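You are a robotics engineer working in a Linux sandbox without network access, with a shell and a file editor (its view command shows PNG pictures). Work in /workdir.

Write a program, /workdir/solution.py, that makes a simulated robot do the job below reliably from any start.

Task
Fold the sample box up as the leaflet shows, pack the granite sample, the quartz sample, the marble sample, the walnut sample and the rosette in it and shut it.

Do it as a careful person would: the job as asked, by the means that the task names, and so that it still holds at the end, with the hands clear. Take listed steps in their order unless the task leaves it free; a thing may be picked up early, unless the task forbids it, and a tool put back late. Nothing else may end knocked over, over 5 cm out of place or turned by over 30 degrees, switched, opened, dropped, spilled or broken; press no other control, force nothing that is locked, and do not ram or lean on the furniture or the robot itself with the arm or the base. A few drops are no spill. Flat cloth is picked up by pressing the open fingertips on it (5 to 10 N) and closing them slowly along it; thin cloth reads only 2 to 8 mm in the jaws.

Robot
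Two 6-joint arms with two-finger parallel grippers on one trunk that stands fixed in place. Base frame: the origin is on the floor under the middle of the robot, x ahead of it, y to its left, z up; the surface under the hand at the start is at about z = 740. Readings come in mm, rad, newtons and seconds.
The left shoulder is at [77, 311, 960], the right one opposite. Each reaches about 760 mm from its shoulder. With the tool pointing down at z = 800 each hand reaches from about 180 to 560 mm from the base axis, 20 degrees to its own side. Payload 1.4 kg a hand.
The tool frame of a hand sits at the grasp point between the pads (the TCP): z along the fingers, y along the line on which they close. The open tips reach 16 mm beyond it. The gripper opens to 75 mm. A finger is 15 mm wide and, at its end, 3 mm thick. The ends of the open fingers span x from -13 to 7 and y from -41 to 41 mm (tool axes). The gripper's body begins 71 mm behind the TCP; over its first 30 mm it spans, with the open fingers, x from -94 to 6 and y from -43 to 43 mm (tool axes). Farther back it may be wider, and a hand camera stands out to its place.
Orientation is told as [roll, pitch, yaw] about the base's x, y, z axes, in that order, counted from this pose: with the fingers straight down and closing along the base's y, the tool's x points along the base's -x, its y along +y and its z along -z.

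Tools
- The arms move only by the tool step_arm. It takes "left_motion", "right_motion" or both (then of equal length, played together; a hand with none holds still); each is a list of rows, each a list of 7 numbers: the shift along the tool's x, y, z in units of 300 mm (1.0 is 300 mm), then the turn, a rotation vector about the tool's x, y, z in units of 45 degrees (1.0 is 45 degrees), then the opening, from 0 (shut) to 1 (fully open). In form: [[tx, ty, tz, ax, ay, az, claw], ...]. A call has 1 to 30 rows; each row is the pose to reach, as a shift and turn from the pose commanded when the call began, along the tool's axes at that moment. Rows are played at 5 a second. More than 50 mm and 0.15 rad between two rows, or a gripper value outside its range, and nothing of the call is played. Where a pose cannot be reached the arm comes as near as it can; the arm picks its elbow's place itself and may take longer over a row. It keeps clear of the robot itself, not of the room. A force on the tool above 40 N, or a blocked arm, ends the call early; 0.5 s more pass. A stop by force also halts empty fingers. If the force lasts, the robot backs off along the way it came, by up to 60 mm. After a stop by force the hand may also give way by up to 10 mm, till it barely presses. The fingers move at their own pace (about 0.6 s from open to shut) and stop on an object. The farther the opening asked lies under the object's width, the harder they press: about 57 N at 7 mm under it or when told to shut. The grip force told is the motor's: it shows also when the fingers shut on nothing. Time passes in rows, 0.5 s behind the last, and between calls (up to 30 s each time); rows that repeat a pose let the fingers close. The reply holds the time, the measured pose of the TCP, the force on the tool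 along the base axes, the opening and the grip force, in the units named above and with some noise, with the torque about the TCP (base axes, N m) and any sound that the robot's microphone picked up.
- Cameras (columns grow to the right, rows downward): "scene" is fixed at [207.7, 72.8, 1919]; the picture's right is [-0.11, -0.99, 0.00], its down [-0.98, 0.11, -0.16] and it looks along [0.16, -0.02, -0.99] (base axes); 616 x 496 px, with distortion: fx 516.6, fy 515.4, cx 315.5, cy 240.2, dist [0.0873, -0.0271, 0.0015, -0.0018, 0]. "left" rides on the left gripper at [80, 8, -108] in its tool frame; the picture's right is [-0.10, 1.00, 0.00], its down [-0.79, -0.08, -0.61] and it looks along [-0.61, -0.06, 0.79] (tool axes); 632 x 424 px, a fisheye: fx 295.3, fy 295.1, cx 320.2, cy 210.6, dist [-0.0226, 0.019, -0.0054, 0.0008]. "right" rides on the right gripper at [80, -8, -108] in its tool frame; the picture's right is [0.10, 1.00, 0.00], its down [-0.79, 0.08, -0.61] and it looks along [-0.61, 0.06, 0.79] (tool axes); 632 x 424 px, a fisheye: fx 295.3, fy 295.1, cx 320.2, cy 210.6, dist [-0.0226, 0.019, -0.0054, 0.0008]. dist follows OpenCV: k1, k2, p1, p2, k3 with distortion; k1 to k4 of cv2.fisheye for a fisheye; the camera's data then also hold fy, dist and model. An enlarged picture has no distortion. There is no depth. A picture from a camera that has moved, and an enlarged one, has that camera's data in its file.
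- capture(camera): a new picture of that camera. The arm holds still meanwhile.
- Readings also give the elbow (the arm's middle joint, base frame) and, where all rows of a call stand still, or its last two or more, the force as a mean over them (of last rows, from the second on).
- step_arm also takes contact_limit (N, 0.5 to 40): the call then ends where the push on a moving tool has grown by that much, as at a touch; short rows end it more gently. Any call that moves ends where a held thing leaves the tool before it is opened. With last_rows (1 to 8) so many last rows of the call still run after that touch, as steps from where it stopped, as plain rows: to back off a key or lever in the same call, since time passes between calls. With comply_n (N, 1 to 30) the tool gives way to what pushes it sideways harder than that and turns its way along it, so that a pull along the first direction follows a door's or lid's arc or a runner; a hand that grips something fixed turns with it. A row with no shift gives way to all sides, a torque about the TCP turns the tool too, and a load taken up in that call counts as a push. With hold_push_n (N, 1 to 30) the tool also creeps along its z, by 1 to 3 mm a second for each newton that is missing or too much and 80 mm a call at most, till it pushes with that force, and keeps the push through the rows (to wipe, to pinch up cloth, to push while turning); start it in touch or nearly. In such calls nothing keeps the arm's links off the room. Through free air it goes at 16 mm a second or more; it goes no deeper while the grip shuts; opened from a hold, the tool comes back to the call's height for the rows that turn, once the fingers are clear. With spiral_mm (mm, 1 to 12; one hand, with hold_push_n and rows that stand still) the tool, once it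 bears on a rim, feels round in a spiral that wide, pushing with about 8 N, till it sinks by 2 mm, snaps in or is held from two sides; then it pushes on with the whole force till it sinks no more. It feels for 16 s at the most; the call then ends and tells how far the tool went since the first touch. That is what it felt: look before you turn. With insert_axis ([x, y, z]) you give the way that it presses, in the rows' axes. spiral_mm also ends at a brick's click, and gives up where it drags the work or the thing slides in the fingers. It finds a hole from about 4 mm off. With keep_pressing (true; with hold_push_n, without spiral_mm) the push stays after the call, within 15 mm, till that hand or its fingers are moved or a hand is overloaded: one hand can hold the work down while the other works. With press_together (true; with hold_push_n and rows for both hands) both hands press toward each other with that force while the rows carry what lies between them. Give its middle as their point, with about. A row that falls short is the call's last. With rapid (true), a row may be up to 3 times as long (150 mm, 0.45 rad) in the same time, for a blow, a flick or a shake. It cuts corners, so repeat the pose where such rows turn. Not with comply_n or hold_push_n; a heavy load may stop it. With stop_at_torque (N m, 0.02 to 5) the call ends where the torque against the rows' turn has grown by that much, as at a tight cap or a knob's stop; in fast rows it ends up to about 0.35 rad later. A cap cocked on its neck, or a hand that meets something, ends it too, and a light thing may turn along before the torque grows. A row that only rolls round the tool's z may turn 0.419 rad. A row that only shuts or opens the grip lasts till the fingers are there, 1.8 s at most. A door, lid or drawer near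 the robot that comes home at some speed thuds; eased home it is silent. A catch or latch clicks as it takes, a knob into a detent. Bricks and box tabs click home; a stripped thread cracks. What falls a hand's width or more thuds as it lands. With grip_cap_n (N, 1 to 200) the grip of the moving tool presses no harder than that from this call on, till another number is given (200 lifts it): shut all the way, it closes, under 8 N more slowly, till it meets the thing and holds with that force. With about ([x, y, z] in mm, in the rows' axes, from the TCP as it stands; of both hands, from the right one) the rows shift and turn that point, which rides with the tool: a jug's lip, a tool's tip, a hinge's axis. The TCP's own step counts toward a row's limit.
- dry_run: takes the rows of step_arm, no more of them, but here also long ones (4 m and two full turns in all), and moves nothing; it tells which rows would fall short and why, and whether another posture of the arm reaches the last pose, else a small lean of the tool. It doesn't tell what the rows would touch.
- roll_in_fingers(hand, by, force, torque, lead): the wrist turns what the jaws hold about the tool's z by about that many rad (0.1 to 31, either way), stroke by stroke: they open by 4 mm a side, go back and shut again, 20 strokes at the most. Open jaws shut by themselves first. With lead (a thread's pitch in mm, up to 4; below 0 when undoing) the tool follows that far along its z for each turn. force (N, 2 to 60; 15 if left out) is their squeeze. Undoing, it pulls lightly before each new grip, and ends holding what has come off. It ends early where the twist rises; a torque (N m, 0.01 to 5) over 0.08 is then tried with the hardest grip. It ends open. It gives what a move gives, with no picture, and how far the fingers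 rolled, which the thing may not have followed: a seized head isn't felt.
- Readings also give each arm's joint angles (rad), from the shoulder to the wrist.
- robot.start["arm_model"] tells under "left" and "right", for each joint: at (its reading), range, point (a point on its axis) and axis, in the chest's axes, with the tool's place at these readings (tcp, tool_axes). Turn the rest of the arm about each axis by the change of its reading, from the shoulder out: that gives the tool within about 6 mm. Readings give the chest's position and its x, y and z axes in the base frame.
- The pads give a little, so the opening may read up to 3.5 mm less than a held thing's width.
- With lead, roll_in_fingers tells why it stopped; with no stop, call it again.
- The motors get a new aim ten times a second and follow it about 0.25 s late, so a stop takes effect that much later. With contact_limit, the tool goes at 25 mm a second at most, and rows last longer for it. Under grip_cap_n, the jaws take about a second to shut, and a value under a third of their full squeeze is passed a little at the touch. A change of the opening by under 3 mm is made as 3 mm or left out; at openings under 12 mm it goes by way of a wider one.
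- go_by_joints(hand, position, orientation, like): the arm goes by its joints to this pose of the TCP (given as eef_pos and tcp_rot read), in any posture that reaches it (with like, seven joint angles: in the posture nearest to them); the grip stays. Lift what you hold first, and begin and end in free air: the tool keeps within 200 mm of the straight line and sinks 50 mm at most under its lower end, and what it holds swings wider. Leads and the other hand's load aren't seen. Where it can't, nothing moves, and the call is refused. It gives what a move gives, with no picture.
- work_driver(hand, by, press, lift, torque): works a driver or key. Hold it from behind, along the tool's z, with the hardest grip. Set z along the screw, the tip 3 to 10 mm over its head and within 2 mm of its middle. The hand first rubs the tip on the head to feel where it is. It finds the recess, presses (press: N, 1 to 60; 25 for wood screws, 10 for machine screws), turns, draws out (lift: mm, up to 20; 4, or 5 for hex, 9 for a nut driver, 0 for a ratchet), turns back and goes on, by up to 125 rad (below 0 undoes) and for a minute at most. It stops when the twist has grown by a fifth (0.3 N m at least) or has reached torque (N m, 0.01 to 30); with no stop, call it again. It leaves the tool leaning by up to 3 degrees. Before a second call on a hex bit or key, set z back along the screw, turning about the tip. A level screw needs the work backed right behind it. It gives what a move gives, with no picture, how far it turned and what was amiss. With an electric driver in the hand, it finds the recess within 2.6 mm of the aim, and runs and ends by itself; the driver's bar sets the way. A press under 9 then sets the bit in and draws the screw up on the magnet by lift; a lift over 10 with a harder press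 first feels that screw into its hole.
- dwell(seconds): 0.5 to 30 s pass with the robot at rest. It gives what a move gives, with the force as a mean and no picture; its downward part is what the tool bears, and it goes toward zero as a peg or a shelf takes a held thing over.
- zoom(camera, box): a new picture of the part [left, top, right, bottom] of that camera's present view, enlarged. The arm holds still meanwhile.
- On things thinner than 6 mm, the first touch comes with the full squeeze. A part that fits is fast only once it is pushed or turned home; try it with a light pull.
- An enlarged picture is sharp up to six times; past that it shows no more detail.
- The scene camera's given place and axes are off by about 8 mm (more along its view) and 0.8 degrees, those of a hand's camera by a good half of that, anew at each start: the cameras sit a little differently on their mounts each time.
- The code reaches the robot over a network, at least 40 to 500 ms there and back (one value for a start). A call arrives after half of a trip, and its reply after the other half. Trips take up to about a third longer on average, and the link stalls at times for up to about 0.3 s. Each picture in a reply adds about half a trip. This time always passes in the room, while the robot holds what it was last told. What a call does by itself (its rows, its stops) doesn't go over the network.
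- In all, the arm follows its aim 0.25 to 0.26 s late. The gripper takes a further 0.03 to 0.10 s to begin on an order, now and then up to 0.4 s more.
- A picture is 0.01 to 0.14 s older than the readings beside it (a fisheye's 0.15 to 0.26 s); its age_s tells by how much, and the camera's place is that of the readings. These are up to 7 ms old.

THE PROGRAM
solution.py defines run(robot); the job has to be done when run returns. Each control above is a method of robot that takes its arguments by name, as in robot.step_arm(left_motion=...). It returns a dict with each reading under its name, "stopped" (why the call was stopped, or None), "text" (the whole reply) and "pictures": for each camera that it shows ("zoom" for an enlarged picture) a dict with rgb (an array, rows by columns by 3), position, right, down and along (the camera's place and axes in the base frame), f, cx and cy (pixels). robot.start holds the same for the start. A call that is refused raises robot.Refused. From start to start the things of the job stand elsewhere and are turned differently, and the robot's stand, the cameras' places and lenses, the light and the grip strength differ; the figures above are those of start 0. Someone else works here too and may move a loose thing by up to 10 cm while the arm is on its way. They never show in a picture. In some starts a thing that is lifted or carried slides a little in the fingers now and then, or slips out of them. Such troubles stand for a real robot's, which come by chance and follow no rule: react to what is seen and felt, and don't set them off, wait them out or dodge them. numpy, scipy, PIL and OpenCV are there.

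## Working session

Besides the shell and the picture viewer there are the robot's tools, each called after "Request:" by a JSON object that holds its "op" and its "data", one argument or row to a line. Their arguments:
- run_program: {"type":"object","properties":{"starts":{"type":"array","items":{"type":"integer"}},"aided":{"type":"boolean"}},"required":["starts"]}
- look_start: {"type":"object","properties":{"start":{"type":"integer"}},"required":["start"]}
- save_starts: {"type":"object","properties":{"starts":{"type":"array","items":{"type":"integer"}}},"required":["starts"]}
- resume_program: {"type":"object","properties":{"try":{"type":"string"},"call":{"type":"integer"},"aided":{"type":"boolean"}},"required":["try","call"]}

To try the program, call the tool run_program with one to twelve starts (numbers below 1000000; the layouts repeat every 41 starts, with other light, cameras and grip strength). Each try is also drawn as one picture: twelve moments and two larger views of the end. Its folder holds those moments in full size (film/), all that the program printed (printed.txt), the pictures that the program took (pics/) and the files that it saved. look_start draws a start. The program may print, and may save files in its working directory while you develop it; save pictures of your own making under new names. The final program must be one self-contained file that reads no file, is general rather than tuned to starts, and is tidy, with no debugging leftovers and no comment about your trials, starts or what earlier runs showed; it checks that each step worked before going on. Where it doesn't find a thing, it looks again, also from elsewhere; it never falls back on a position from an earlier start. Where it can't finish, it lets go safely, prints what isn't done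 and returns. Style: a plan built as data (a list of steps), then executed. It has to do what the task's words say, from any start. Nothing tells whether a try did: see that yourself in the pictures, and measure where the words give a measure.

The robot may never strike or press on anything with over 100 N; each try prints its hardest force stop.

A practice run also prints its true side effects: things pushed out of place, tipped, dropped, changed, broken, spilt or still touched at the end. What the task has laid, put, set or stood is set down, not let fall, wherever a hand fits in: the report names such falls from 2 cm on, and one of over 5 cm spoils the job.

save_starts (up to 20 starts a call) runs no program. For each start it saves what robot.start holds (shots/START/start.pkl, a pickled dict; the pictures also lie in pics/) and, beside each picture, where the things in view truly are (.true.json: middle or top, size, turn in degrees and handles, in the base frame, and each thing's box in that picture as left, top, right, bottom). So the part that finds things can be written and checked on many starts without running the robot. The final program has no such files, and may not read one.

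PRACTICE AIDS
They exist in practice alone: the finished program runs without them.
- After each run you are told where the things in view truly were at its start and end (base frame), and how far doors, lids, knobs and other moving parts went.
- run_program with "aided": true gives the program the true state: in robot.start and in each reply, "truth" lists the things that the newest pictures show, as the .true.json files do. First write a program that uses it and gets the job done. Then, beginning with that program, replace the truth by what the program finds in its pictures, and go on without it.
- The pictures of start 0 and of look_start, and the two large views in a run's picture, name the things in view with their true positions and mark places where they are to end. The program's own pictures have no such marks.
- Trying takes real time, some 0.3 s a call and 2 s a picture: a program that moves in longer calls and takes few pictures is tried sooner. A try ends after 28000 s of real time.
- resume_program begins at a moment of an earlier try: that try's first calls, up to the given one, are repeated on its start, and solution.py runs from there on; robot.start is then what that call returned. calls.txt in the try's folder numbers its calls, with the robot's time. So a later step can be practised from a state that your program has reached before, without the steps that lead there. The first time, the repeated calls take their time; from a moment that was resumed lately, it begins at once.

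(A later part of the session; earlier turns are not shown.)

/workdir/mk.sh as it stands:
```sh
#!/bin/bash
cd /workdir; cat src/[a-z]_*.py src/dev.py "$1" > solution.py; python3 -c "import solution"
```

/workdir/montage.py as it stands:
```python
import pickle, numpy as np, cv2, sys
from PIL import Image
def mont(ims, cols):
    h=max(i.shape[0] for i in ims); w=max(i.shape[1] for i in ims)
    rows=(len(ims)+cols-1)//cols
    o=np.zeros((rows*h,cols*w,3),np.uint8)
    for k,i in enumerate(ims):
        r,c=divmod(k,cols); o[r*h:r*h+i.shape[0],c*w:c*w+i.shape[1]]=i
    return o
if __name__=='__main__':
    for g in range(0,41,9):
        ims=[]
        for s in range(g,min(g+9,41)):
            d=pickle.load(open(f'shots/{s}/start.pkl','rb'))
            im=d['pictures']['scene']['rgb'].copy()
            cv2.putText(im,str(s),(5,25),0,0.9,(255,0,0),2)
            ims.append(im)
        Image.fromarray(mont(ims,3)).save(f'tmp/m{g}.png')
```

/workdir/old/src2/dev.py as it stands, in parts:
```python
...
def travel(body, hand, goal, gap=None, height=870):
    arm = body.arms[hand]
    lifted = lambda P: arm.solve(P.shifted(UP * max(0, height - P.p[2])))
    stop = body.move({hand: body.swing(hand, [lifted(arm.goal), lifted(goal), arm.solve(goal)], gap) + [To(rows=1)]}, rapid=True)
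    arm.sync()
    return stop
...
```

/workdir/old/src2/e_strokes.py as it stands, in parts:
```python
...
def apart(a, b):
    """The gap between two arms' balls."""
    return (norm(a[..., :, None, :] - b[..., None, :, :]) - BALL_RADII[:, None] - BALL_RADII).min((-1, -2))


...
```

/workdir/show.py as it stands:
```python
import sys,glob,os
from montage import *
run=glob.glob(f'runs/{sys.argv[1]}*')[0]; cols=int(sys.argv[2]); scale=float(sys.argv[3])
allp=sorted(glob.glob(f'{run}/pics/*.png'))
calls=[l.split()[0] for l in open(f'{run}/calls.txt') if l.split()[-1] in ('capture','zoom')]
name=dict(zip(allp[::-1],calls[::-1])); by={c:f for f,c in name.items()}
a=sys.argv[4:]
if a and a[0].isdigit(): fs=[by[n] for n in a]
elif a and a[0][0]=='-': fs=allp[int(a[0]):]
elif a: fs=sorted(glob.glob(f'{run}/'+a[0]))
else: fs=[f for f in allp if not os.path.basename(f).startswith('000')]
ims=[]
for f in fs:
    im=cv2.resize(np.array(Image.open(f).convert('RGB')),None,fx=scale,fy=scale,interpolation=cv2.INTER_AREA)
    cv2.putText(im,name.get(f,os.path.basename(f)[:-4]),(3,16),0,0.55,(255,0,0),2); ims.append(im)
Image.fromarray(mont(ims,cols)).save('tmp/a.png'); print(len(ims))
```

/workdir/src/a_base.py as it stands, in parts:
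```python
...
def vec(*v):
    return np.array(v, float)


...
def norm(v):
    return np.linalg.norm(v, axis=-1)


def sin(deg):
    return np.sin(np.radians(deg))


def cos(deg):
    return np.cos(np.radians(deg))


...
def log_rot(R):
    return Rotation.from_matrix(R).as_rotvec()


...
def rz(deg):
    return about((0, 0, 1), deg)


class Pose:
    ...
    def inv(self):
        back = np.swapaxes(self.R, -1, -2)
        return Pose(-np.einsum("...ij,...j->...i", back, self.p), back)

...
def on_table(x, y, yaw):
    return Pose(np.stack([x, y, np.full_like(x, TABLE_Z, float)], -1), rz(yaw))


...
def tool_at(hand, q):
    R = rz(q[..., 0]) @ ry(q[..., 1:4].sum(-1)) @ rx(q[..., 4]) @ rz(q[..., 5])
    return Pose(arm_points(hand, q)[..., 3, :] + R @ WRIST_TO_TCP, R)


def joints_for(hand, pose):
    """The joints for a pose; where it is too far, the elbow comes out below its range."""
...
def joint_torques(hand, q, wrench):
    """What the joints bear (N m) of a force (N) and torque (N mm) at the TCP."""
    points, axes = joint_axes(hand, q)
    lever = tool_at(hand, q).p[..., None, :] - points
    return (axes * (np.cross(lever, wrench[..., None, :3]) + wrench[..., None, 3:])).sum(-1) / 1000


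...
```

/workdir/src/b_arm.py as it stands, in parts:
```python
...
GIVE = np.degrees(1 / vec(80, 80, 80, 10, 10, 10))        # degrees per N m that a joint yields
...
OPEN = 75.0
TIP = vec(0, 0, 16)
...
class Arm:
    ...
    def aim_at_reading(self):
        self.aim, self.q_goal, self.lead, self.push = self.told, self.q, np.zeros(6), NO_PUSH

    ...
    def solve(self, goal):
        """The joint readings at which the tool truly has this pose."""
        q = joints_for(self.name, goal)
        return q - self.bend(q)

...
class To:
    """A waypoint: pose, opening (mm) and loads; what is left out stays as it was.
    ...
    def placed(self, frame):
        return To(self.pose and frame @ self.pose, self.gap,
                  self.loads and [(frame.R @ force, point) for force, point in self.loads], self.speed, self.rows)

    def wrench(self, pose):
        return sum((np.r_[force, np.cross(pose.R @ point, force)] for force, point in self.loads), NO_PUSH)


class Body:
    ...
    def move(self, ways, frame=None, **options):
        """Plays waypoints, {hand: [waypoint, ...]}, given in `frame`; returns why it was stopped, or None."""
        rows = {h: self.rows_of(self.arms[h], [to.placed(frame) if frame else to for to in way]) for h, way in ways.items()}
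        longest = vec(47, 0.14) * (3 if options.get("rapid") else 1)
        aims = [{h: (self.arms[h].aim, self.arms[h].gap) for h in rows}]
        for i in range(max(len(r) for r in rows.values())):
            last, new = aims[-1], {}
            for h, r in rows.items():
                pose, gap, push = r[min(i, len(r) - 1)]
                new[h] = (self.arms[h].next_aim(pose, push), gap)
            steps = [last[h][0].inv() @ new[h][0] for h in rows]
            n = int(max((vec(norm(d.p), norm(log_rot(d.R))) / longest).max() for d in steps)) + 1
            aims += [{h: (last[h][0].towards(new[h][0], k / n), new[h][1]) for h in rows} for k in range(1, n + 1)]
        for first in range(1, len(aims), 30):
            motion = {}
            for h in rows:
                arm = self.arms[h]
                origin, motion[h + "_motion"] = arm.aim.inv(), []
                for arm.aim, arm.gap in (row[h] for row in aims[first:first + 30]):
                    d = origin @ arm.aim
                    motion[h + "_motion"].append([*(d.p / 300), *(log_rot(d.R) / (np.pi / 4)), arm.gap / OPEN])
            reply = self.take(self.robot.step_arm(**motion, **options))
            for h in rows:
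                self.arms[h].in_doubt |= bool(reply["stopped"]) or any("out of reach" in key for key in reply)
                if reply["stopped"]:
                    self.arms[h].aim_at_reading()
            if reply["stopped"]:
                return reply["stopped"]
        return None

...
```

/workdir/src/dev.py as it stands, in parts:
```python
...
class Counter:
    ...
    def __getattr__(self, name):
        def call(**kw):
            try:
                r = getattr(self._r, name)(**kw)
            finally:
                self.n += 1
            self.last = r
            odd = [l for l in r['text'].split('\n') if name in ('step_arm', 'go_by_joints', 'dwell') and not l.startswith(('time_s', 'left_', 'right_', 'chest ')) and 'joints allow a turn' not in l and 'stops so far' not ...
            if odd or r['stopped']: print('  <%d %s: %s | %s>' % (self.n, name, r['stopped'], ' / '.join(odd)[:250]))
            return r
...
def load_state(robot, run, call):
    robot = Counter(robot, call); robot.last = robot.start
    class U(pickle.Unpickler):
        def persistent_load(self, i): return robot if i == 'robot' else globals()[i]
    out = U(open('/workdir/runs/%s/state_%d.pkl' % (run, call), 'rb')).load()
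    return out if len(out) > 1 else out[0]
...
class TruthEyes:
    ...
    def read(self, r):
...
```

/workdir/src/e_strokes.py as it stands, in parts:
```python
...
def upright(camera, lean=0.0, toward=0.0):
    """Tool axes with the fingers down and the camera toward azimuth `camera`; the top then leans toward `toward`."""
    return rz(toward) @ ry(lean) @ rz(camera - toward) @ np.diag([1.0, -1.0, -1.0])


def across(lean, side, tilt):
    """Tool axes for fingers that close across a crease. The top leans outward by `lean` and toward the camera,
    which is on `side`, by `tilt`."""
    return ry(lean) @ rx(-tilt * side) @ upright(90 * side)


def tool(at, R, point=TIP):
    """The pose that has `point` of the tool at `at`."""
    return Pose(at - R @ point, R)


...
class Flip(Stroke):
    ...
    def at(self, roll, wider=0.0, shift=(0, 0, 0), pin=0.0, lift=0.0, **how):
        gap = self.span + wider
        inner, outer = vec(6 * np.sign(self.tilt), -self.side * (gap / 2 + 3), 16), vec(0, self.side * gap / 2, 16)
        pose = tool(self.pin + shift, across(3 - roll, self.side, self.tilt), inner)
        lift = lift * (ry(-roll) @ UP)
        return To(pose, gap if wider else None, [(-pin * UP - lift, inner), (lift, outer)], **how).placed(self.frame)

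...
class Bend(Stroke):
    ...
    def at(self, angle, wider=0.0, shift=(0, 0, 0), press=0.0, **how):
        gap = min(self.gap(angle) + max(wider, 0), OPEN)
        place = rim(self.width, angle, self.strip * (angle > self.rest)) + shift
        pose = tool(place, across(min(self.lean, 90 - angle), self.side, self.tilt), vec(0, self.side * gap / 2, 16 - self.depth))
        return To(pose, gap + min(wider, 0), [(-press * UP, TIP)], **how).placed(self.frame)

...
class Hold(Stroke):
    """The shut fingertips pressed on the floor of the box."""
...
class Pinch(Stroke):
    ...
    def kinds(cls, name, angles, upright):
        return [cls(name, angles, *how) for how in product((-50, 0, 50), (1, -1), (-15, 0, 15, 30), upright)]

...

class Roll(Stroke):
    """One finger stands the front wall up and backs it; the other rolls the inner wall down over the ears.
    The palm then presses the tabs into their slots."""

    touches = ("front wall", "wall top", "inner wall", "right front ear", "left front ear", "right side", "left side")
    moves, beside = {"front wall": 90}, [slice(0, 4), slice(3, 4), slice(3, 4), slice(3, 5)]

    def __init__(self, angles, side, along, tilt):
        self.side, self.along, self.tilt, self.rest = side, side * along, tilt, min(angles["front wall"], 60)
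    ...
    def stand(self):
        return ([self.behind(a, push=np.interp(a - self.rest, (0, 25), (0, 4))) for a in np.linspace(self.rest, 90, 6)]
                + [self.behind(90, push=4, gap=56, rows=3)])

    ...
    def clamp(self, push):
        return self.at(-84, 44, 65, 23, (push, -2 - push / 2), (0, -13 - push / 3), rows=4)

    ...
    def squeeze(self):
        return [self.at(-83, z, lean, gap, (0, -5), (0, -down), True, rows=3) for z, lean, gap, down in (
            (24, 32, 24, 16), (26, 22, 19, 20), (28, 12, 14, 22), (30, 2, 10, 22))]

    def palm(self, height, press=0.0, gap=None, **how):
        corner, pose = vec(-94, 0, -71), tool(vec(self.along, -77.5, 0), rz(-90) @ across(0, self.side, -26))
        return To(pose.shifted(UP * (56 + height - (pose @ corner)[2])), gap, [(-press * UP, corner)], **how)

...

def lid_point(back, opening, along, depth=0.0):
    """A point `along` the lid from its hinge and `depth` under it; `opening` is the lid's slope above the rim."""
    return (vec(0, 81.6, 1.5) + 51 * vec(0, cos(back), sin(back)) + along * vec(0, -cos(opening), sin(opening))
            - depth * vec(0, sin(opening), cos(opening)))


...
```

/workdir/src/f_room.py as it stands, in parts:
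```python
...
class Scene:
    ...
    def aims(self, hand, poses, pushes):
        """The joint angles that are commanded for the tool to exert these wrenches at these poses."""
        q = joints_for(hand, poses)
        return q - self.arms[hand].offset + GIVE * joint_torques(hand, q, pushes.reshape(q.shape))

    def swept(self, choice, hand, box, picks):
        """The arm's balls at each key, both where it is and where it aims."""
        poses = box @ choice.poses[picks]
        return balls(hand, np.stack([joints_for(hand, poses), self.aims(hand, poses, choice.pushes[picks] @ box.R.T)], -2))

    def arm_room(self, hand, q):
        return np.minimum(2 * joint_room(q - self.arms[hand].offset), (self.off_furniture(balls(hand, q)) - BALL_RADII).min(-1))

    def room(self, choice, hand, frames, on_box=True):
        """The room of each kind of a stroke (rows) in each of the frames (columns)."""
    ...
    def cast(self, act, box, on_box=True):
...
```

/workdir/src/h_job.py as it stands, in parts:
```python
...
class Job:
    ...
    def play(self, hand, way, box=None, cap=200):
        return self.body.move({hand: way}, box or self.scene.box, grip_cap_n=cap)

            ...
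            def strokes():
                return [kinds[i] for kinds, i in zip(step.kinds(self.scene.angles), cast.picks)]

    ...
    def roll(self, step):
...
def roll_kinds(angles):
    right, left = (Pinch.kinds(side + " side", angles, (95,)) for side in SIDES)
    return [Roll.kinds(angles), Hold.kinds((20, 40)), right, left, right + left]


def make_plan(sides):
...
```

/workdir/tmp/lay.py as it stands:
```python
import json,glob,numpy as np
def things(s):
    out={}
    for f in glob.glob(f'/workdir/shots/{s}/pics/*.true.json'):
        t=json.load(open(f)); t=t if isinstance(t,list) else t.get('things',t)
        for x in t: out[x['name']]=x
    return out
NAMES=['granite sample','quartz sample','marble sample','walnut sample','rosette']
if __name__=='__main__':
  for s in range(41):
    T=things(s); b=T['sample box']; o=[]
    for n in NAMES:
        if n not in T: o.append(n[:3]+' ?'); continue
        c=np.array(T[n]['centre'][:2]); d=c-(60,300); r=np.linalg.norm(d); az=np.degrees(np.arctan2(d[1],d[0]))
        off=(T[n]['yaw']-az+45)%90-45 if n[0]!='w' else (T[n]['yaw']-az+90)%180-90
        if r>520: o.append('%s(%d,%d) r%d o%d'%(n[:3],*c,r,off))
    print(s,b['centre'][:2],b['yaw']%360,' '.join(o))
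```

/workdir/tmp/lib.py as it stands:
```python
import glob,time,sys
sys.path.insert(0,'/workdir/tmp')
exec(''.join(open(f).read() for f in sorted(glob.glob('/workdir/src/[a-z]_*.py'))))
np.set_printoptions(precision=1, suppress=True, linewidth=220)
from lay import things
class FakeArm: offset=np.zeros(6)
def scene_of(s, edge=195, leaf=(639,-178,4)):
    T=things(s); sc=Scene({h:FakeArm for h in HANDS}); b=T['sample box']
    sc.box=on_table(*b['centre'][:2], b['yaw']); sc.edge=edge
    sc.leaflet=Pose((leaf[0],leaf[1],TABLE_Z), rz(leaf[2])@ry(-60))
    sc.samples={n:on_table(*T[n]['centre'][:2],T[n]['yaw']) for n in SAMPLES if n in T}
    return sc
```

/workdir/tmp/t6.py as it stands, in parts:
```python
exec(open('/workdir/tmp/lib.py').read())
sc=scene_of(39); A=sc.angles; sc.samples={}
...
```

```bash
cd /workdir; cut -c1-260 runs/058_start39/printed.txt | head -24; python3 show.py 058 4 0.5 | tail -1
```

```text
[state 367 t=836] before step 18 fold the front wall up
#384 right {'front wall': 36}: box [472, -90, 742] y295 t0 IW=53 LBE=73 FW=38 BW=52 LS=63 RFE=63 LW=64 LFE=63
[state 384 t=-1] before step 19 roll the inner wall in
l tip [-38.  -73.4  53.3] goal [-36.  -83.3  43.3] F [ 0.5 -5.7  1.1] w 56.3 g 20 | r tip [-42.5  38.8  -0.8] goal [-45.6  37.4   4.7] F [-0.9  0.7 18.7] w 0.0 g 41
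#398 left stand: box [439, -127, 741] y205 t0 IW=43 WT=-6 LFE=106 LBE=73 BW=52 FW=97 LS=63 RFE=106 RBE=73
  <399 step_arm: stopped in row 20 (left hand): the arm was blocked (hand on something outside); the commanded pose is now the measured one | stopped in row 20 (left hand): the arm was blocked (hand on something outside); the commanded pose is now the measured
l tip [-33.8 -80.   47.3] goal [-33.8 -80.   47.3] F [ 1.  -4.6  2.4] w 23.5 g 0 | r tip [-46.3  36.1   4.4] goal [-45.6  37.4   4.7] F [-0.6  0.3  0.6] w 0.0 g 42
#400 left beak: box [449, -157, 741] y203 t0 WT=-3 IW=66 FW=56 LS=66 LFE=73 LBE=73 BW=49 RFE=73 RBE=73
  <404 step_arm: stopped in row 10 (left hand): the arm was blocked (hand on something outside); the commanded pose is now the measured one | stopped in row 10 (left hand): the arm was blocked (hand on something outside); the commanded pose is now the measured
l tip [ -20.7 -103.2    7.6] goal [ -20.7 -103.2    7.6] F [ 0.2 -1.7  2.7] w 23.5 g 0 | r tip [-130.     1.2   99.4] goal [-94.1  -0.   28.4] F [-0.2 -0.1  0.6] w 0.0 g 38
#405 right A: box [452, -166, 741] y203 t0 WT=-3 FW=45 IW=65 LFE=65 LS=66 RFE=65 LBE=73 RS=66
l tip [ -19.  -106.1    2.8] goal [ -20.7 -103.2    7.6] F [ 0.8 -2.4  2.1] w 23.4 g 0 | r tip [59.1  3.  46.5] goal [94.1 -4.1 28.9] F [-2.8  1.2  0.7] w 0.0 g 39
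#409 right B: box [452, -166, 741] y203 t0 WT=-3 FW=45 IW=65 RFE=65 RS=66 LFE=65 RBE=73 BW=48 LS=66
[state 409 t=-1] B
l tip [-17.  -94.5   2.3] goal [-36.  -83.1  24.8] F [  2.2 -10.8   9.1] w 40.3 g 0 | r tip [59.1  3.1 46.2] goal [94.1 -4.1 28.9] F [ 0.  -0.4  0.4] w 0.0 g 39
#411 left rolled: box [454, -172, 742] y203 t0 WT=-3 FW=45 IW=65 RFE=65 RS=66 LFE=65 RBE=73 BW=48 LS=66
l tip [-16.  -94.2  -0.2] goal [-36.  -83.2  20.7] F [  2.5 -10.1  16.8] w 36.5 g 0 | r tip [59.1  2.9 46.2] goal [94.1 -4.1 28.9] F [0.1 0.  0.7] w 0.0 g 39
#413 left rolled: box [455, -174, 741] y203 t0 WT=-3 FW=45 IW=65 RFE=65 RS=66 LFE=65 RBE=73 BW=48 LS=66
  <414 step_arm: stopped in row 4 (left hand): the arm was blocked (hand on something outside); the commanded pose is now the measured one | stopped in row 4 (left hand): the arm was blocked (hand on something outside); the commanded pose is now the measured o
l tip [-20.7 -87.4   7.3] goal [-20.7 -87.4   7.3] F [-0.6  1.8 -2.2] w 29.9 g 0 | r tip [59.3  2.5 46.4] goal [94.1 -4.1 28.9] F [0.  0.1 0.1] w 0.0 g 39
#415 left rolled: box [457, -177, 741] y202 t0 WT=-3 FW=45 IW=65 RFE=65 RS=66 LFE=65 RBE=73 BW=48 LS=66
  <416 step_arm: stopped in row 8 (left hand): the arm was blocked (hand on something outside); the commanded pose is now the measured one | stopped in row 8 (left hand): the arm was blocked (hand on something outside); the commanded pose is now the measured o
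l tip [-14.7 -96.5   1.2] goal [-17.3 -88.9   5.4] F [-0.9  0.7  0.9] w 0.0 g 17 | r tip [322.4 239.4 187.2] goal [335.2 237.2 204. ] F [ 0.6 -0.4 -0.8] w 43.8 g 0
#419 left squeezed: box [457, -177, 741] y202 t0 WT=-3 FW=45 IW=65 LFE=65 RFE=65 LS=66 RS=66 RW=63 LBE=73
27
```

View /workdir/tmp/a.png

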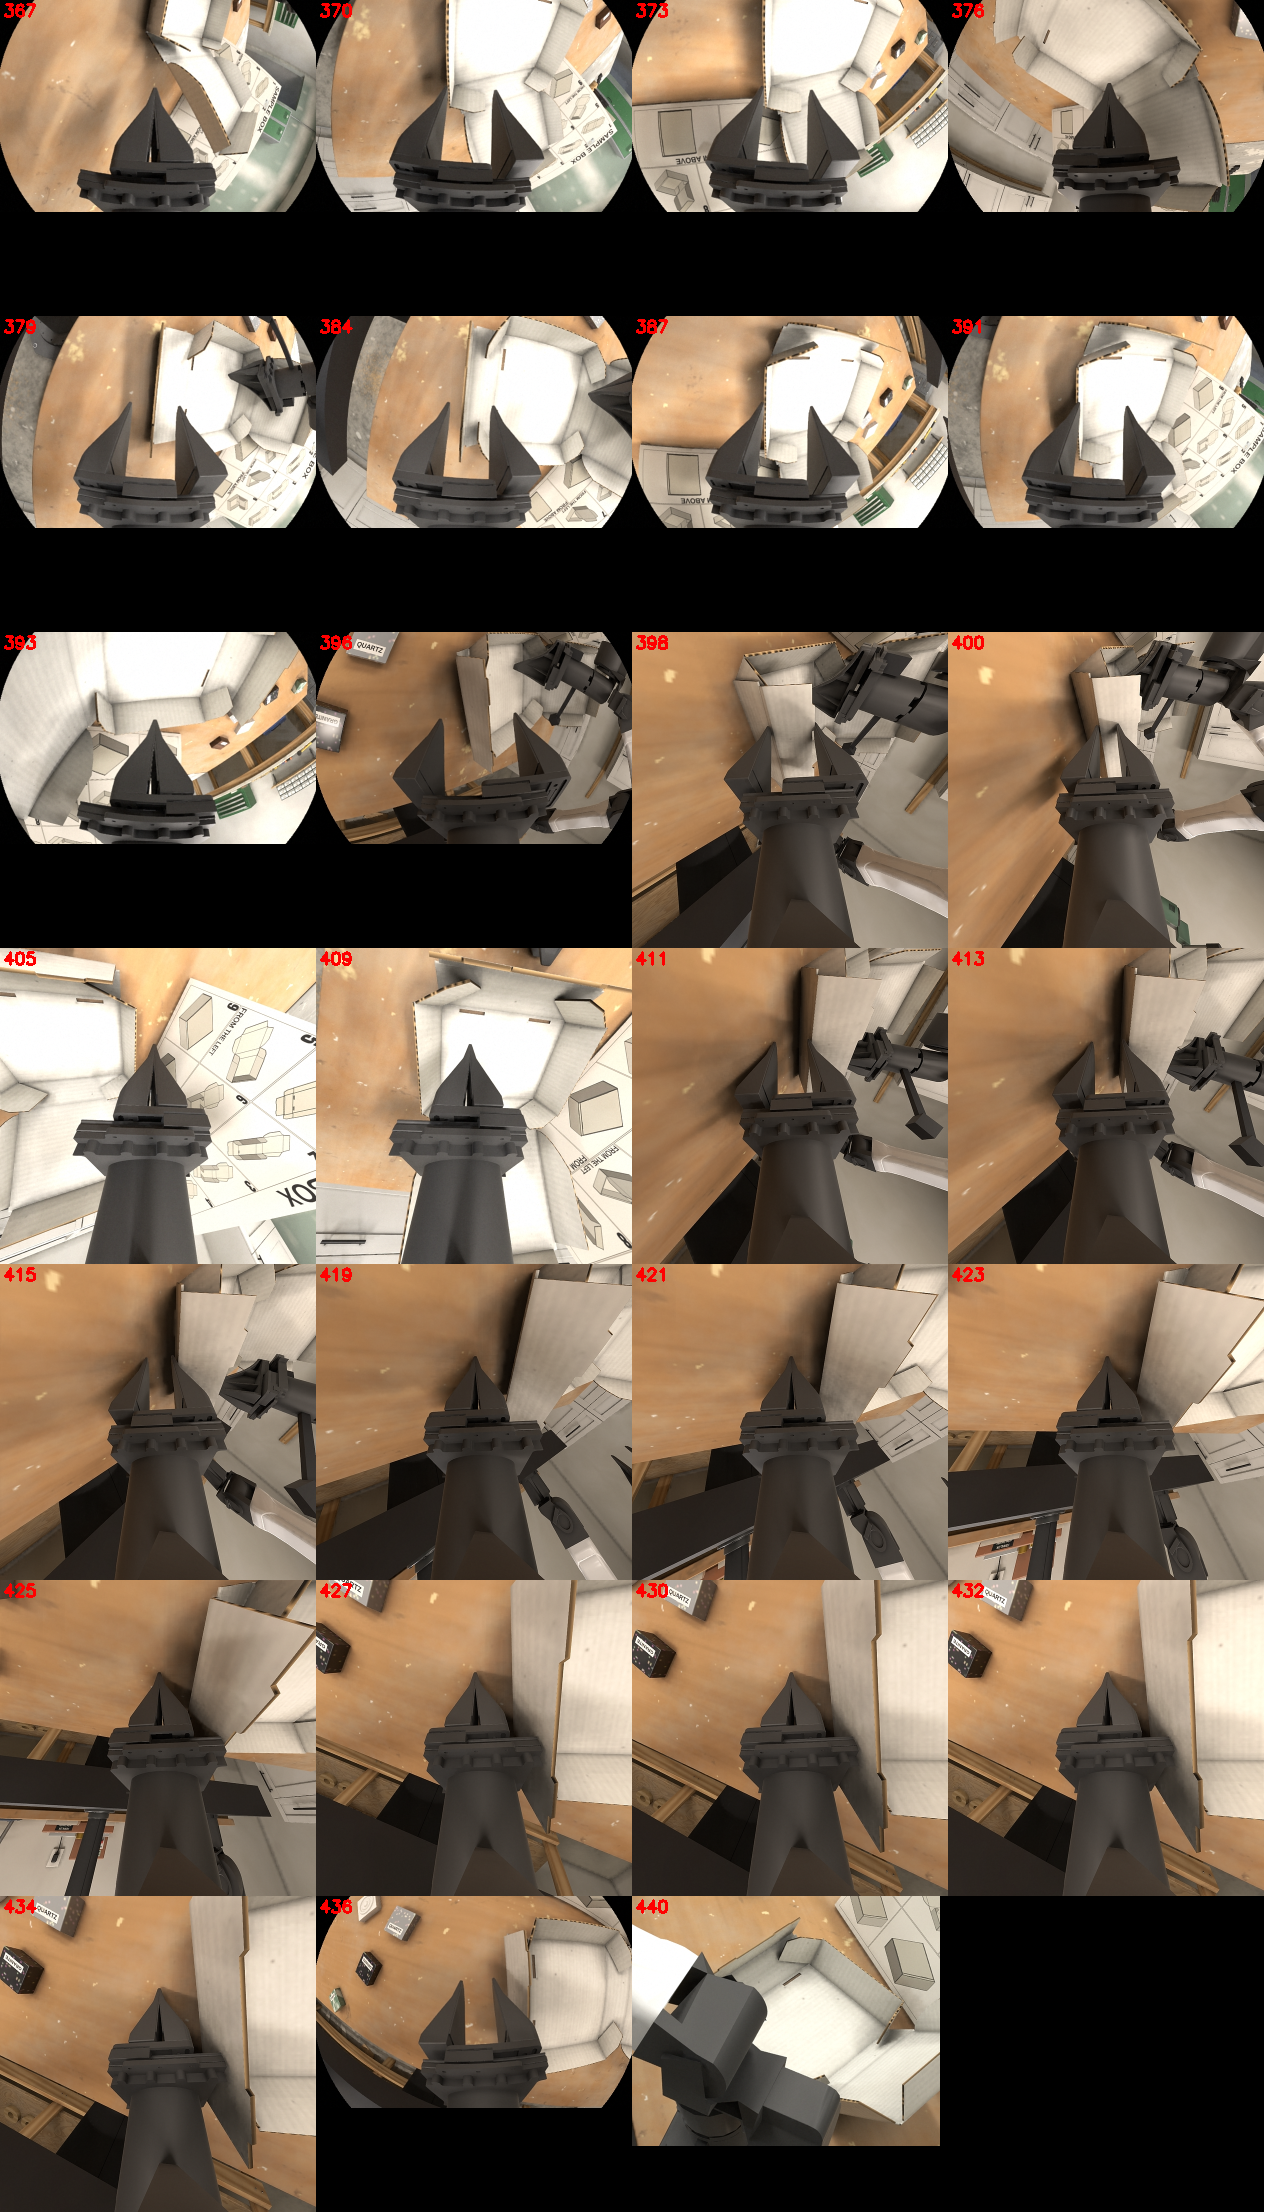

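```bash
cd /workdir; cat > tmp/t8.py <<'E'
exec(open('/workdir/tmp/lib.py').read())
A={'front wall':38}
r=Roll(A,-1,36,0)
def rep(name,to,B,h='left',at=None):
    to=to.placed(B); P=to.pose if at is None else at; q=joints_for(h,to.pose); dq=GIVE*joint_torques(h,q,to.wrench(to.pose))
    d=P.inv()@tool_at(h,q+dq); print(name,'q',q.round(),'dq',dq,'off %.0f mm %.2f rad'%(norm(d.p),norm(log_rot(d.R))))
for B in (on_table(439.,-127.,205.),on_table(400.,-60.,195.),on_table(380.,0.,210.)):
  rep('stand',r.stand()[-1],B); rep('clamp7',r.clamp(7),B); rep('clamp13',r.clamp(13),B)
  for t in r.roll(): rep('roll',t,B)
  for t in r.squeeze()[:3]: rep('sq',t,B)
  rep('palm',r.palm(0,28),B)
E
python3 tmp/t8.py; sed -n '399,400p;404p;414p' runs/058_start39/calls.txt; grep -h "blocked" runs/0[345]*/printed.txt | cut -c1-130 | sort | uniq | head -20
```

```text
stand q [-42.  35. 115.  -9.  15. 108.] dq [-0.6 -0.5 -1.  -4.5  1.7  0.7] off 34 mm 0.12 rad
clamp7 q [-38.  45. 133. -60.  24. 102.] dq [-1.   6.5  2.9 23.7  0.2 -4. ] off 178 mm 0.61 rad
clamp13 q [-38.  45. 133. -60.  24. 102.] dq [-1.9  7.6  2.6 26.6  1.7 -4.5] off 197 mm 0.68 rad
roll q [-39.  44. 130. -51.  22. 104.] dq [-0.9  1.4 -0.2  3.1  1.6 -0.6] off 27 mm 0.09 rad
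roll q [-40.  41. 125. -35.  19. 106.] dq [-0.7  3.3  1.2  8.4  1.1 -1.4] off 75 mm 0.24 rad
roll q [-41.  39. 118. -16.  16. 108.] dq [-0.6  5.5  3.  13.3  0.9 -2.1] off 128 mm 0.39 rad
sq q [-43.  40. 108.   3.  12. 109.] dq [ 0.   7.5  5.  17.8  0.2 -2.8] off 172 mm 0.54 rad
sq q [-44.  43.  96.  21.   8. 110.] dq [ 0.   8.9  5.7 15.8  2.  -2.4] off 174 mm 0.54 rad
sq q [-45.  49.  81.  38.   4. 109.] dq [ 0.   9.6  5.7 10.7  4.1 -1.4] off 156 mm 0.46 rad
palm q [-55.  59.  72.  44. -26. 101.] dq [ 0.   9.1  4.6  0.9 -0.5 -0. ] off 110 mm 0.26 rad
stand q [-33.  27. 128.  -9.  27. 124.] dq [-0.8 -0.4 -0.9 -3.7  2.5  0.7] off 29 mm 0.11 rad
clamp7 q [-25.  40. 143. -57.  44. 117.] dq [-1.4  5.7  2.5 20.7 -4.  -4. ] off 144 mm 0.55 rad
clamp13 q [-25.  40. 143. -57.  44. 117.] dq [-2.5  6.7  2.3 23.5 -3.  -4.5] off 162 mm 0.62 rad
roll q [-27.  39. 140. -48.  40. 119.] dq [-1.2  1.3 -0.   3.1  1.  -0.6] off 25 mm 0.09 rad
roll q [-29.  35. 136. -33.  34. 122.] dq [-1.   2.9  1.1  7.8 -0.7 -1.4] off 64 mm 0.22 rad
roll q [-32.  32. 130. -16.  27. 125.] dq [-0.8  4.9  2.7 12.4 -2.  -2.1] off 110 mm 0.37 rad
sq q [-35.  31. 123.   1.  20. 126.] dq [ 0.   6.6  4.5 16.6 -3.6 -2.8] off 152 mm 0.50 rad
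sq q [-37.  33. 114.  15.  13. 126.] dq [ 0.   7.8  5.2 15.4 -1.4 -2.4] off 157 mm 0.51 rad
sq q [-40.  37. 103.  30.   7. 125.] dq [ 0.   8.4  5.3 11.2  1.8 -1.4] off 141 mm 0.44 rad
palm q [-52.  42. 107.  20. -24. 115.] dq [ 0.   7.4  3.8  2.  -0.5  0. ] off 88 mm 0.23 rad
stand q [-33.  16. 148. -23.  18. 111.] dq [-0.5 -0.5 -1.1 -4.3  1.9  0.7] off 33 mm 0.11 rad
clamp7 q [-26.  42. 163. -86.  31. 106.] dq [-0.8  4.6  1.1 23.1 -0.9 -4. ] off 135 mm 0.54 rad
clamp13 q [-26.  42. 163. -86.  31. 106.] dq [-1.5  5.2  0.4 26.   0.5 -4.5] off 147 mm 0.59 rad
roll q [-28.  39. 160. -75.  28. 107.] dq [-0.7  0.8 -0.6  3.1  1.5 -0.6] off 18 mm 0.07 rad
roll q [-30.  30. 157. -55.  23. 110.] dq [-0.6  2.2  0.5  8.4  0.7 -1.4] off 55 mm 0.21 rad
roll q [-32.  23. 151. -33.  18. 111.] dq [-0.5  4.   2.1 13.3  0.3 -2.1] off 100 mm 0.35 rad
sq q [-35.  21. 143. -13.  13. 112.] dq [ 0.   5.5  4.1 17.7 -0.4 -2.8] off 144 mm 0.49 rad
sq q [-37.  22. 133.   5.   9. 112.] dq [ 0.   6.6  4.8 15.9  1.5 -2.4] off 144 mm 0.48 rad
sq q [-39.  26. 123.  20.   4. 111.] dq [ 0.   7.   4.8 10.8  3.9 -1.4] off 123 mm 0.40 rad
palm q [-53.  37. 117.  23. -26.  98.] dq [ 0.   6.5  3.3  0.7 -0.5  0. ] off 66 mm 0.18 rad
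399 963.3 s step_arm
400 963.4 s zoom
404 974.0 s step_arm
414 986.9 s step_arm
  <107 step_arm: stopped in row 4 (right hand): the arm was blocked (hand on something outside); the commanded pose is now the mea
  <257 step_arm: stopped in row 4 (right hand): the arm was blocked (hand on something outside); the commanded pose is now the mea
  <299 step_arm: stopped in row 4 (right hand): the arm was blocked (hand on something outside); the commanded pose is now the mea
  <399 step_arm: stopped in row 20 (left hand): the arm was blocked (hand on something outside); the commanded pose is now the mea
  <404 step_arm: stopped in row 10 (left hand): the arm was blocked (hand on something outside); the commanded pose is now the mea
  <414 step_arm: stopped in row 4 (left hand): the arm was blocked (hand on something outside); the commanded pose is now the meas
  <416 step_arm: stopped in row 8 (left hand): the arm was blocked (hand on something outside); the commanded pose is now the meas
  <420 step_arm: stopped in row 8 (left hand): the arm was blocked (hand on something outside); the commanded pose is now the meas
```

```bash
cd /workdir
python3 - <<'E'
p='/workdir/src/b_arm.py'; s=open(p).read()
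s=s.replace('''            for h in rows:
                self.arms[h].in_doubt |= bool(reply["stopped"]) or any("out of reach" in key for key in reply)
                if reply["stopped"]:
                    self.arms[h].aim_at_reading()
            if reply["stopped"]:
                return reply["stopped"]
''','''            for h in rows:
                self.arms[h].in_doubt |= any("out of reach" in key for key in reply)
            if reply["stopped"]:
                for arm in self.arms.values():
                    arm.in_doubt = True
                    arm.aim_at_reading()
                return reply["stopped"]
''')
open(p,'w').write(s)
E
cat > exp/e33.py <<'E'
def run(robot):
    job = load_state(robot, '054_start39', 43)
    body, B = job.body, job.scene.box
    h = 'right'; arm = job.arms[h]
    def P(note, stop):
        d = arm.told.inv() @ last[0]
        print(note, 'STOP' if stop else 'ok', 'off %.0f mm %.2f rad' % (norm(d.p), norm(log_rot(d.R))), 'F', arm.force, 'tip', B.inv() @ (arm.pose @ TIP))
    last = [None]
    for lean in (60, 35):
        hold = max((Hold((0, 0), c + t, lean, t) for t in range(0, 360, 30) for c in (90, -90)), key=lambda s: job.scene.arm_room(h, job.scene.aims(h, B @ s.at(0).pose, s.at(0, 15).placed(B).wrench(B @ s.at(0).pose))) + job.scene.arm_room(h, joints_for(h, B @ s.at(0).pose)))
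        print('lean', lean, joints_for(h, B @ hold.at(0).pose))
        def go(note, way):
            to = [t for t in way if t.loads][-1].placed(B); q = arm.solve(to.pose)
            last[0] = tool_at(h, q + GIVE * joint_torques(h, q, to.wrench(to.pose)))
            stop = job.play(h, way); P(note, stop); return stop
        def reset():
            job.play(h, [hold.at(-1), hold.at(40)]); job.travel(h, B @ hold.at(30).pose, 0); job.play(h, [hold.at(8), hold.at(-1, speed=50)])
        job.travel(h, B @ hold.at(85).pose, 0)
        for tail in (0, 3):
            reset()
            for n in (10, 16, 22, 28, 34):
                if go('step %d tail %d' % (n, tail), [hold.at(-1, n, rows=3)] + [To(rows=tail)] * (tail > 0)): break
        for rows, tail in ((6, 0), (6, 3), (25, 0), (25, 3)):
            reset(); go('ramp %d tail %d' % (rows, tail), [hold.at(-1, 28, rows=rows)] + [To(rows=tail)] * (tail > 0))
        reset(); job.play(h, [hold.at(80)])
E
sed -i 's/\[:250\]))/[:90]))/; s/odd = \[l for l in r\[.text.\].split(.\\n.) if name/odd = [l for l in r["text"].split("\\n") if not l.startswith("stopped") and name/; s/r\[.stopped.\], . \/ ..join/str(r["stopped"])[:75], " \/ ".join/' src/dev.py; grep -n "odd" src/dev.py; ./mk.sh exp/e33.py
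```

```text
25:            odd = [l for l in r["text"].split("\n") if not l.startswith("stopped") and name in ('step_arm', 'go_by_joints', 'dwell') and not l.startswith(('time_s', 'left_', 'right_', 'chest ')) and 'joints allow a turn' not in l and 'stops so far' not in l]
26:            if odd or r['stopped']: print('  <%d %s: %s | %s>' % (self.n, name, str(r["stopped"])[:75], " / ".join(odd)[:90]))
```

Request:
{"op": "resume_program", "data": {
  "try": "054_start39",
  "call": 43,
  "aided": true
}}

```text
start 39: the program ran to its end; ended at 185 s after 74 calls; force stops 0; side effects: none; picture: runs/059_start39/film.png
truly, at the start (base frame, mm): sample box middle [420.0, -113.0, 741.0], turned -165.0 degrees; granite sample middle [377.0, 186.0, 750.0], turned 70.0 degrees; sample box inside top [420.0, -114.0, 743.0], turned -165.0 degrees; quartz sample middle [477.0, 130.0, 750.0], turned -102.0 degrees; marble sample middle [259.0, 308.0, 750.0], turned 135.0 degrees; walnut sample middle [607.0, 226.0, 749.0], turned -94.0 degrees; rosette middle [506.0, 245.0, 750.0], turned -142.0 degrees; sample box right front ear middle [275.0, -39.0, 741.0], turned to -0.0 degrees (shut 90.0, open 0.0); sample box inner wall middle [378.0, 47.0, 741.0], turned to -0.0 degrees (shut 90.0, open 0.0); sample box right side middle [301.0, -143.0, 741.0], turned to 0.0 degrees (shut 90.0, open 0.0); sample box front wall middle [393.0, -9.0, 741.0], turned to -0.0 degrees (shut 90.0, open 0.0); sample box wall top middle [386.0, 19.0, 741.0], turned to -0.0 degrees (shut 90.0, open 0.0); sample box left front ear middle [511.0, 22.0, 741.0], turned to -0.0 degrees (shut 90.0, open 0.0); sample box right back ear middle [328.0, -246.0, 741.0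], turned to 0.0 degrees (shut 90.0, open 0.0); sample box back wall middle [447.0, -216.0, 741.0], turned to -0.0 degrees (shut 90.0, open 0.0); sample box left side middle [538.0, -82.0, 741.0], turned to 0.0 degrees (shut 90.0, open 0.0)
truly, at the end (base frame, mm): sample box middle [420.0, -111.0, 742.0], turned -165.0 degrees; granite sample middle [377.0, 186.0, 750.0], turned 70.0 degrees; sample box inside top [420.0, -113.0, 743.0], turned -165.0 degrees; quartz sample middle [477.0, 130.0, 750.0], turned -102.0 degrees; marble sample middle [259.0, 308.0, 750.0], turned 135.0 degrees; walnut sample middle [607.0, 226.0, 749.0], turned -94.0 degrees; rosette middle [506.0, 245.0, 750.0], turned -142.0 degrees; sample box back wall middle [447.0, -215.0, 741.0], turned to -0.0 degrees (shut 90.0, open 0.0); sample box front wall middle [393.0, -7.0, 742.0], turned to 0.0 degrees (shut 90.0, open 0.0); sample box right side middle [301.0, -142.0, 742.0], turned to 0.0 degrees (shut 90.0, open 0.0); sample box left side middle [538.0, -80.0, 742.0], turned to 0.0 degrees (shut 90.0, open 0.0); sample box wall top middle [385.0, 21.0, 742.0], turned to -0.0 degrees (shut 90.0, open 0.0); sample box right back ear middle [328.0, -245.0, 742.0], turned to 0.0 degrees (shut 90.0, open 0.0); sample box left back ear middle [564.0, -184.0, 742.0], turned to 0.0 degrees (shut 90.0, open 0.0); sample box right front ear middle [274.0, -38.0, 742.0], turned to 0.0 degrees (shut 90.0, open 0.0); sample box left front ear middle [511.0, 24.0, 742.0], turned to 0.0 degrees (shut 90.0, open 0.0)
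truly, parts that move: sample box right front ear turns from 90 (shut) to 0 (open) degrees: -0 at the start, -0 to -0 on the way, 0 at the end; sample box inner wall turns from 90 (shut) to 0 (open) degrees: -0 at the start, -0 to -0 on the way, -0 at the end; sample box right side turns from 90 (shut) to 0 (open) degrees: 0 at the start, 0 to 0 on the way, 0 at the end; sample box front wall turns from 90 (shut) to 0 (open) degrees: -0 at the start, -0 to -0 on the way, 0 at the end; sample box wall top turns from 90 (shut) to 0 (open) degrees: -0 at the start, -0 to -0 on the way, -0 at the end; sample box left front ear turns from 90 (shut) to 0 (open) degrees: -0 at the start, -0 to -0 on the way, 0 at the end; sample box right back ear turns from 90 (shut) to 0 (open) degrees: 0 at the start, 0 to 0 on the way, 0 at the end; sample box back wall turns from 90 (shut) to 0 (open) degrees: -0 at the start, -0 to -0 on the way, -0 at the end
lean 60 [  4.7  49.5 120.4 -20.1 -54.7  35.5]
step 10 tail 0 ok off 41 mm 0.15 rad F [ 0.1  1.2 10.2] tip [-0.6 -1.7 -0. ]
step 16 tail 0 ok off 67 mm 0.25 rad F [ 0.2  0.5 14.5] tip [-0.2 -1.  -1.2]
step 22 tail 0 ok off 92 mm 0.34 rad F [ 1.5  1.3 20. ] tip [ 2.4 -2.  -3.1]
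step 28 tail 0 ok off 117 mm 0.43 rad F [ 2.4  0.9 25.5] tip [ 3.7 -1.5 -4.7]
step 34 tail 0 ok off 140 mm 0.52 rad F [ 1.   1.2 30. ] tip [ 6.  -1.8 -8.8]
step 10 tail 3 ok off 40 mm 0.15 rad F [0.1 1.6 9.3] tip [ 1.6 -0.9  0.3]
step 16 tail 3 ok off 66 mm 0.24 rad F [-0.2  0.7 13.8] tip [ 2.2 -0.7 -1.1]
step 22 tail 3 ok off 92 mm 0.34 rad F [ 0.1  0.  20.5] tip [ 3.1 -1.2 -2.5]
step 28 tail 3 ok off 116 mm 0.43 rad F [-0.1  1.5 25.5] tip [ 6.  -0.7 -4.5]
step 34 tail 3 ok off 138 mm 0.52 rad F [-0.8  0.9 30.6] tip [ 8.6 -1.6 -9. ]
ramp 6 tail 0 ok off 116 mm 0.42 rad F [-3.1  0.  27.7] tip [ 5.3  0.1 -4.4]
ramp 6 tail 3 ok off 117 mm 0.43 rad F [-1.1  0.3 27.2] tip [ 4.5 -1.1 -4.5]
ramp 25 tail 0 ok off 117 mm 0.43 rad F [-1.8  1.3 25.3] tip [ 3.3 -1.9 -4.7]
ramp 25 tail 3 ok off 116 mm 0.43 rad F [ 0.1  1.2 25.8] tip [ 5.  -1.4 -4.5]
lean 35 [ 12.4  41.8 111.7   8.7 -30.6  32.2]
step 10 tail 0 ok off 38 mm 0.13 rad F [ 0.2  1.  10. ] tip [ 1.4  1.  -0.1]
step 16 tail 0 ok off 63 mm 0.21 rad F [ 1.5  0.3 15.5] tip [ 2.   0.8 -1.1]
step 22 tail 0 ok off 86 mm 0.28 rad F [ 1.2  0.3 18.8] tip [ 3.8 -0.2 -2.3]
step 28 tail 0 ok off 108 mm 0.36 rad F [-1.5  0.  26.1] tip [ 7.   0.5 -4.5]
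step 34 tail 0 ok off 128 mm 0.44 rad F [ 1.5  0.3 30.9] tip [ 9.6  1.  -8.5]
step 10 tail 3 ok off 38 mm 0.13 rad F [-0.3 -0.3 10.5] tip [ 2.4 -1.5  0. ]
step 16 tail 3 ok off 62 mm 0.21 rad F [-0.7  0.5 15.6] tip [ 3.3 -0.5 -1.1]
step 22 tail 3 ok off 86 mm 0.29 rad F [ 0.3  0.  22.4] tip [ 4.5 -0.8 -2.3]
step 28 tail 3 ok off 108 mm 0.36 rad F [ 1.6 -0.7 26.5] tip [ 7.9 -1.2 -4.2]
step 34 tail 3 ok off 127 mm 0.44 rad F [ 1.8  0.4 31.6] tip [10.5 -0.3 -8.7]
ramp 6 tail 0 ok off 108 mm 0.36 rad F [-2.2 -0.2 26.3] tip [ 7.4 -1.8 -4.5]
ramp 6 tail 3 ok off 109 mm 0.37 rad F [-0.2  0.8 25.7] tip [ 6.5 -1.1 -4.1]
ramp 25 tail 0 ok off 109 mm 0.37 rad F [ 1.7 -0.3 25. ] tip [ 6.3 -1.6 -4.2]
ramp 25 tail 3 ok off 108 mm 0.36 rad F [ 0.9  0.6 25.9] tip [ 7.2 -0.8 -4.1]
```

```bash
cd /workdir; cp -r src /workdir/tmp/src_ctx7; python3 - <<'E'
p='/workdir/src/e_strokes.py'; s=open(p).read()
a=s.index('class Roll(Stroke)'); b=s.index('def lid_point')
new='''class Brace(Stroke):
    """One pad stands the front wall up and backs it, while the other fingertip anchors the hand on the floor.
    The fingers then shut on the rolled wall."""

    ANCHOR, GRIP = 20.0, 10
    touches = ("front wall", "wall top", "inner wall", "right front ear", "left front ear")
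    moves, beside = {"front wall": 90}, [slice(0, 4), slice(3, 4), slice(3, 4), slice(3, 5)]

    def __init__(self, angles, side, along, tilt):
        self.side, self.along, self.tilt, self.rest = side, along, tilt, np.clip(angles["front wall"], 36, 60)
        self.cost = abs(tilt) / 5

    @classmethod
    def kinds(cls, angles):
        return [cls(angles, *how) for how in product((1, -1), (-55, 55), (-15, 0, 15))]

    def at(self, angle, reach, clear=0.0, gap=OPEN, back=0.0, lead=(0, 0), shut=False, speed=80, **how):
        """The pad lies along the wall at `angle`, with its tip `reach` from the crease and pushes with `back`."""
        along, normal = vec(0, -cos(angle), sin(angle)), vec(0, sin(angle), cos(angle))
        tips = [vec(6 * np.sign(self.tilt), k * self.side * gap / 2, 16) for k in (1, -1)]
        place = vec(self.along, -81.6, 1.5) + reach * along - (1.5 + clear) * normal
        pose = tool(place, rz(-90) @ across(90 - angle, self.side, self.tilt), tips[0])
        loads = [(back * normal, tips[0] - (0, 0, 52 - reach)), (vec(0, *lead), tips[1])]
        return To(pose, 0 if shut else gap, loads, speed, **how)

    def stand(self):
        rise = np.linspace(0, 1, 7)
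        return ([self.at(self.rest, 95, 8, speed=150), self.at(self.rest, 32, 8, speed=120)]
                + [self.at(self.rest + t * (93 - self.rest), 32 - 20 * t, back=3.5 * t) for t in rise]
                + [self.at(93, 3, back=3.5, speed=40), self.at(93, 3, back=3.5, lead=(0, -self.ANCHOR))])

    def clamp(self, push=0.0):
        return self.at(93, 4, 0, 72, 7 + push, (-7, -self.ANCHOR), True, rows=2)

    def squeeze(self, push):
        return [self.at(90, 10, 0, 40, 4 + push, (0, -3), True, rows=3), self.at(90, 10, 0, 12, 0, (0, -8), True, rows=4)]

    def pin(self):
        return self.at(90, 14, 23, 34, 0, (-7, 0), rows=4)

    def leave(self):
        return [self.at(90, 14, 15, 50, rows=3), self.at(90, 90, 15, 50, speed=150)]

    def keys(self):
        return self.stand()[:2] + [self.stand()[5], self.clamp(), self.pin(), self.leave()[-1]]


class Roll(Stroke):
    """Shut fingertips roll the inner wall down over the ears, and press the wall's top till the tabs click home."""

    PUSH, PRESS = 12.0, 28.0
    touches = Brace.touches

    def __init__(self, along, camera, lean, toward):
        self.along, self.R = along, upright(toward + camera, lean, toward)
        self.cost = abs(lean - 45) / 6 + abs(toward - 90) / 15

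    @classmethod
    def kinds(cls):
        return [cls(*how) for how in product((-60, 60), (-90, 90, -45, 45), (35, 45, 58), (50, 70, 90, 110, 130))]

    def at(self, slope, clear=0.0, push=0.0, **how):
        """On the inner wall when it slopes up from the wall's top by this angle."""
        normal = vec(0, -sin(slope), cos(slope))
        place = vec(self.along, -80, 59) + 38 * vec(0, cos(slope), sin(slope)) + (4 + clear) * normal
        return To(tool(place, self.R), 0, [(-push * normal, TIP)], **how)

    def on_top(self, height, press=0.0, **how):
        flank = vec(0, 0, 7) - 4.5 * self.R[2] * (1, 1, 0)
        return To(tool(vec(self.along, -76, 57 + height), self.R, flank), 0, [(press * vec(0, 0.25, -1), flank)], **how)

    def roll(self):
        return [self.at(26, 12)] + [self.at(a, 0, np.interp(a, (-62, -42, 26), (self.PUSH, 5, 0)), speed=60) for a in np.linspace(26, -62, 9)]

    def land(self):
        return [self.at(-62), self.at(-20, 5), self.on_top(14), self.on_top(0, speed=50), self.on_top(-2, 12)]

    def leave(self):
        return [self.on_top(0), self.on_top(60)]

    def keys(self):
        return [self.at(26, 45), self.roll()[-1], self.on_top(0, self.PRESS)]


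'''
s=s[:a]+new+s[b:]
s=s.replace("product((-50, 0, 50), (1, -1), (-15, 0, 15, 30), upright)","product((-50, 0, 50), (1, -1), (-20, 0, 15, 30), upright)")
open(p,'w').write(s)
p='/workdir/src/h_job.py'; s=open(p).read()
s=s.replace("return [Roll.kinds(angles), Hold.kinds((20, 40)), right, left, right + left]","return [Brace.kinds(angles), Hold.kinds((35, 55)), right, left, Roll.kinds()]")
open(p,'w').write(s)
E
cat > tmp/t5.py <<'E'
exec(open('/workdir/tmp/lib.py').read())
sc=scene_of(39); A=sc.angles; sc.samples={}
for st in make_plan(['right','left'])[:-1]: A.update(st.leaves)
st=make_plan(['right','left'])[-1]
act=st.act(A); print([(c.clear>5).sum() for c in act.choices],act.choices[0].clear)
for X,Y in ((400,-60),(350,-30),(380,0),(420,60),(350,-100),(420,-120)):
  o=[]
  for yaw in range(120,420,15):
    c=sc.cast(act,on_table(float(X),float(Y),float(yaw)))
    if c.room>-20:o.append('%d:%s%.0f'%(yaw,(c.hand or '-')[0],c.room))
  print(X,Y,*o)
for B in (on_table(400.,-60.,195.),on_table(380.,-30.,225.)):
 main=act.choices[0]; R=sc.room(main,'left',B[None])[:,0]; print(R)
 for i in np.flatnonzero(R>0):
  body=sc.swept(main,'left',B,i); o=[]
  for ch,keys in zip(act.choices[1:],main.first.beside):
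    own=sc.room(ch,'right',B[None])[:,0]; ap=apart(sc.swept(ch,'right',B,slice(None))[:,:,None],body[keys]).min((1,2,3))
    j=np.argmax(np.minimum(own,ap)); o.append((int(own[j]),int(ap[j])))
  s=main.strokes[i]; print(s.side,s.along,s.tilt,o)
E
python3 tmp/t5.py
```

```text
[np.int64(10), np.int64(141), np.int64(3), np.int64(3), np.int64(80)] [-14.   23.2  66.3  92.3 124.7 117.6  92.3 126.6 117.6 -14.   23.2  66.3]
400 -60
350 -30
380 0
420 60
350 -100
420 -120
[-50.   23.2  25.   25.    1.5 -18.8  -7.3 -33.4 -76.1 -50.   -1.4 -37.8]
1 -55 0 [(25, 28), (18, 3), (2, -48), (10, -7)]
1 -55 15 [(25, 27), (18, -2), (2, -47), (0, -22)]
1 55 -15 [(24, -7), (2, -23), (2, -34), (10, -38)]
1 55 0 [(25, -13), (2, -35), (2, -10), (-37, -38)]
[-50.  -17.4 -21.8 -47.1 -48.8 -58.8 -52.6 -39.  -16.8 -50.  -74.9 -65.6]
```

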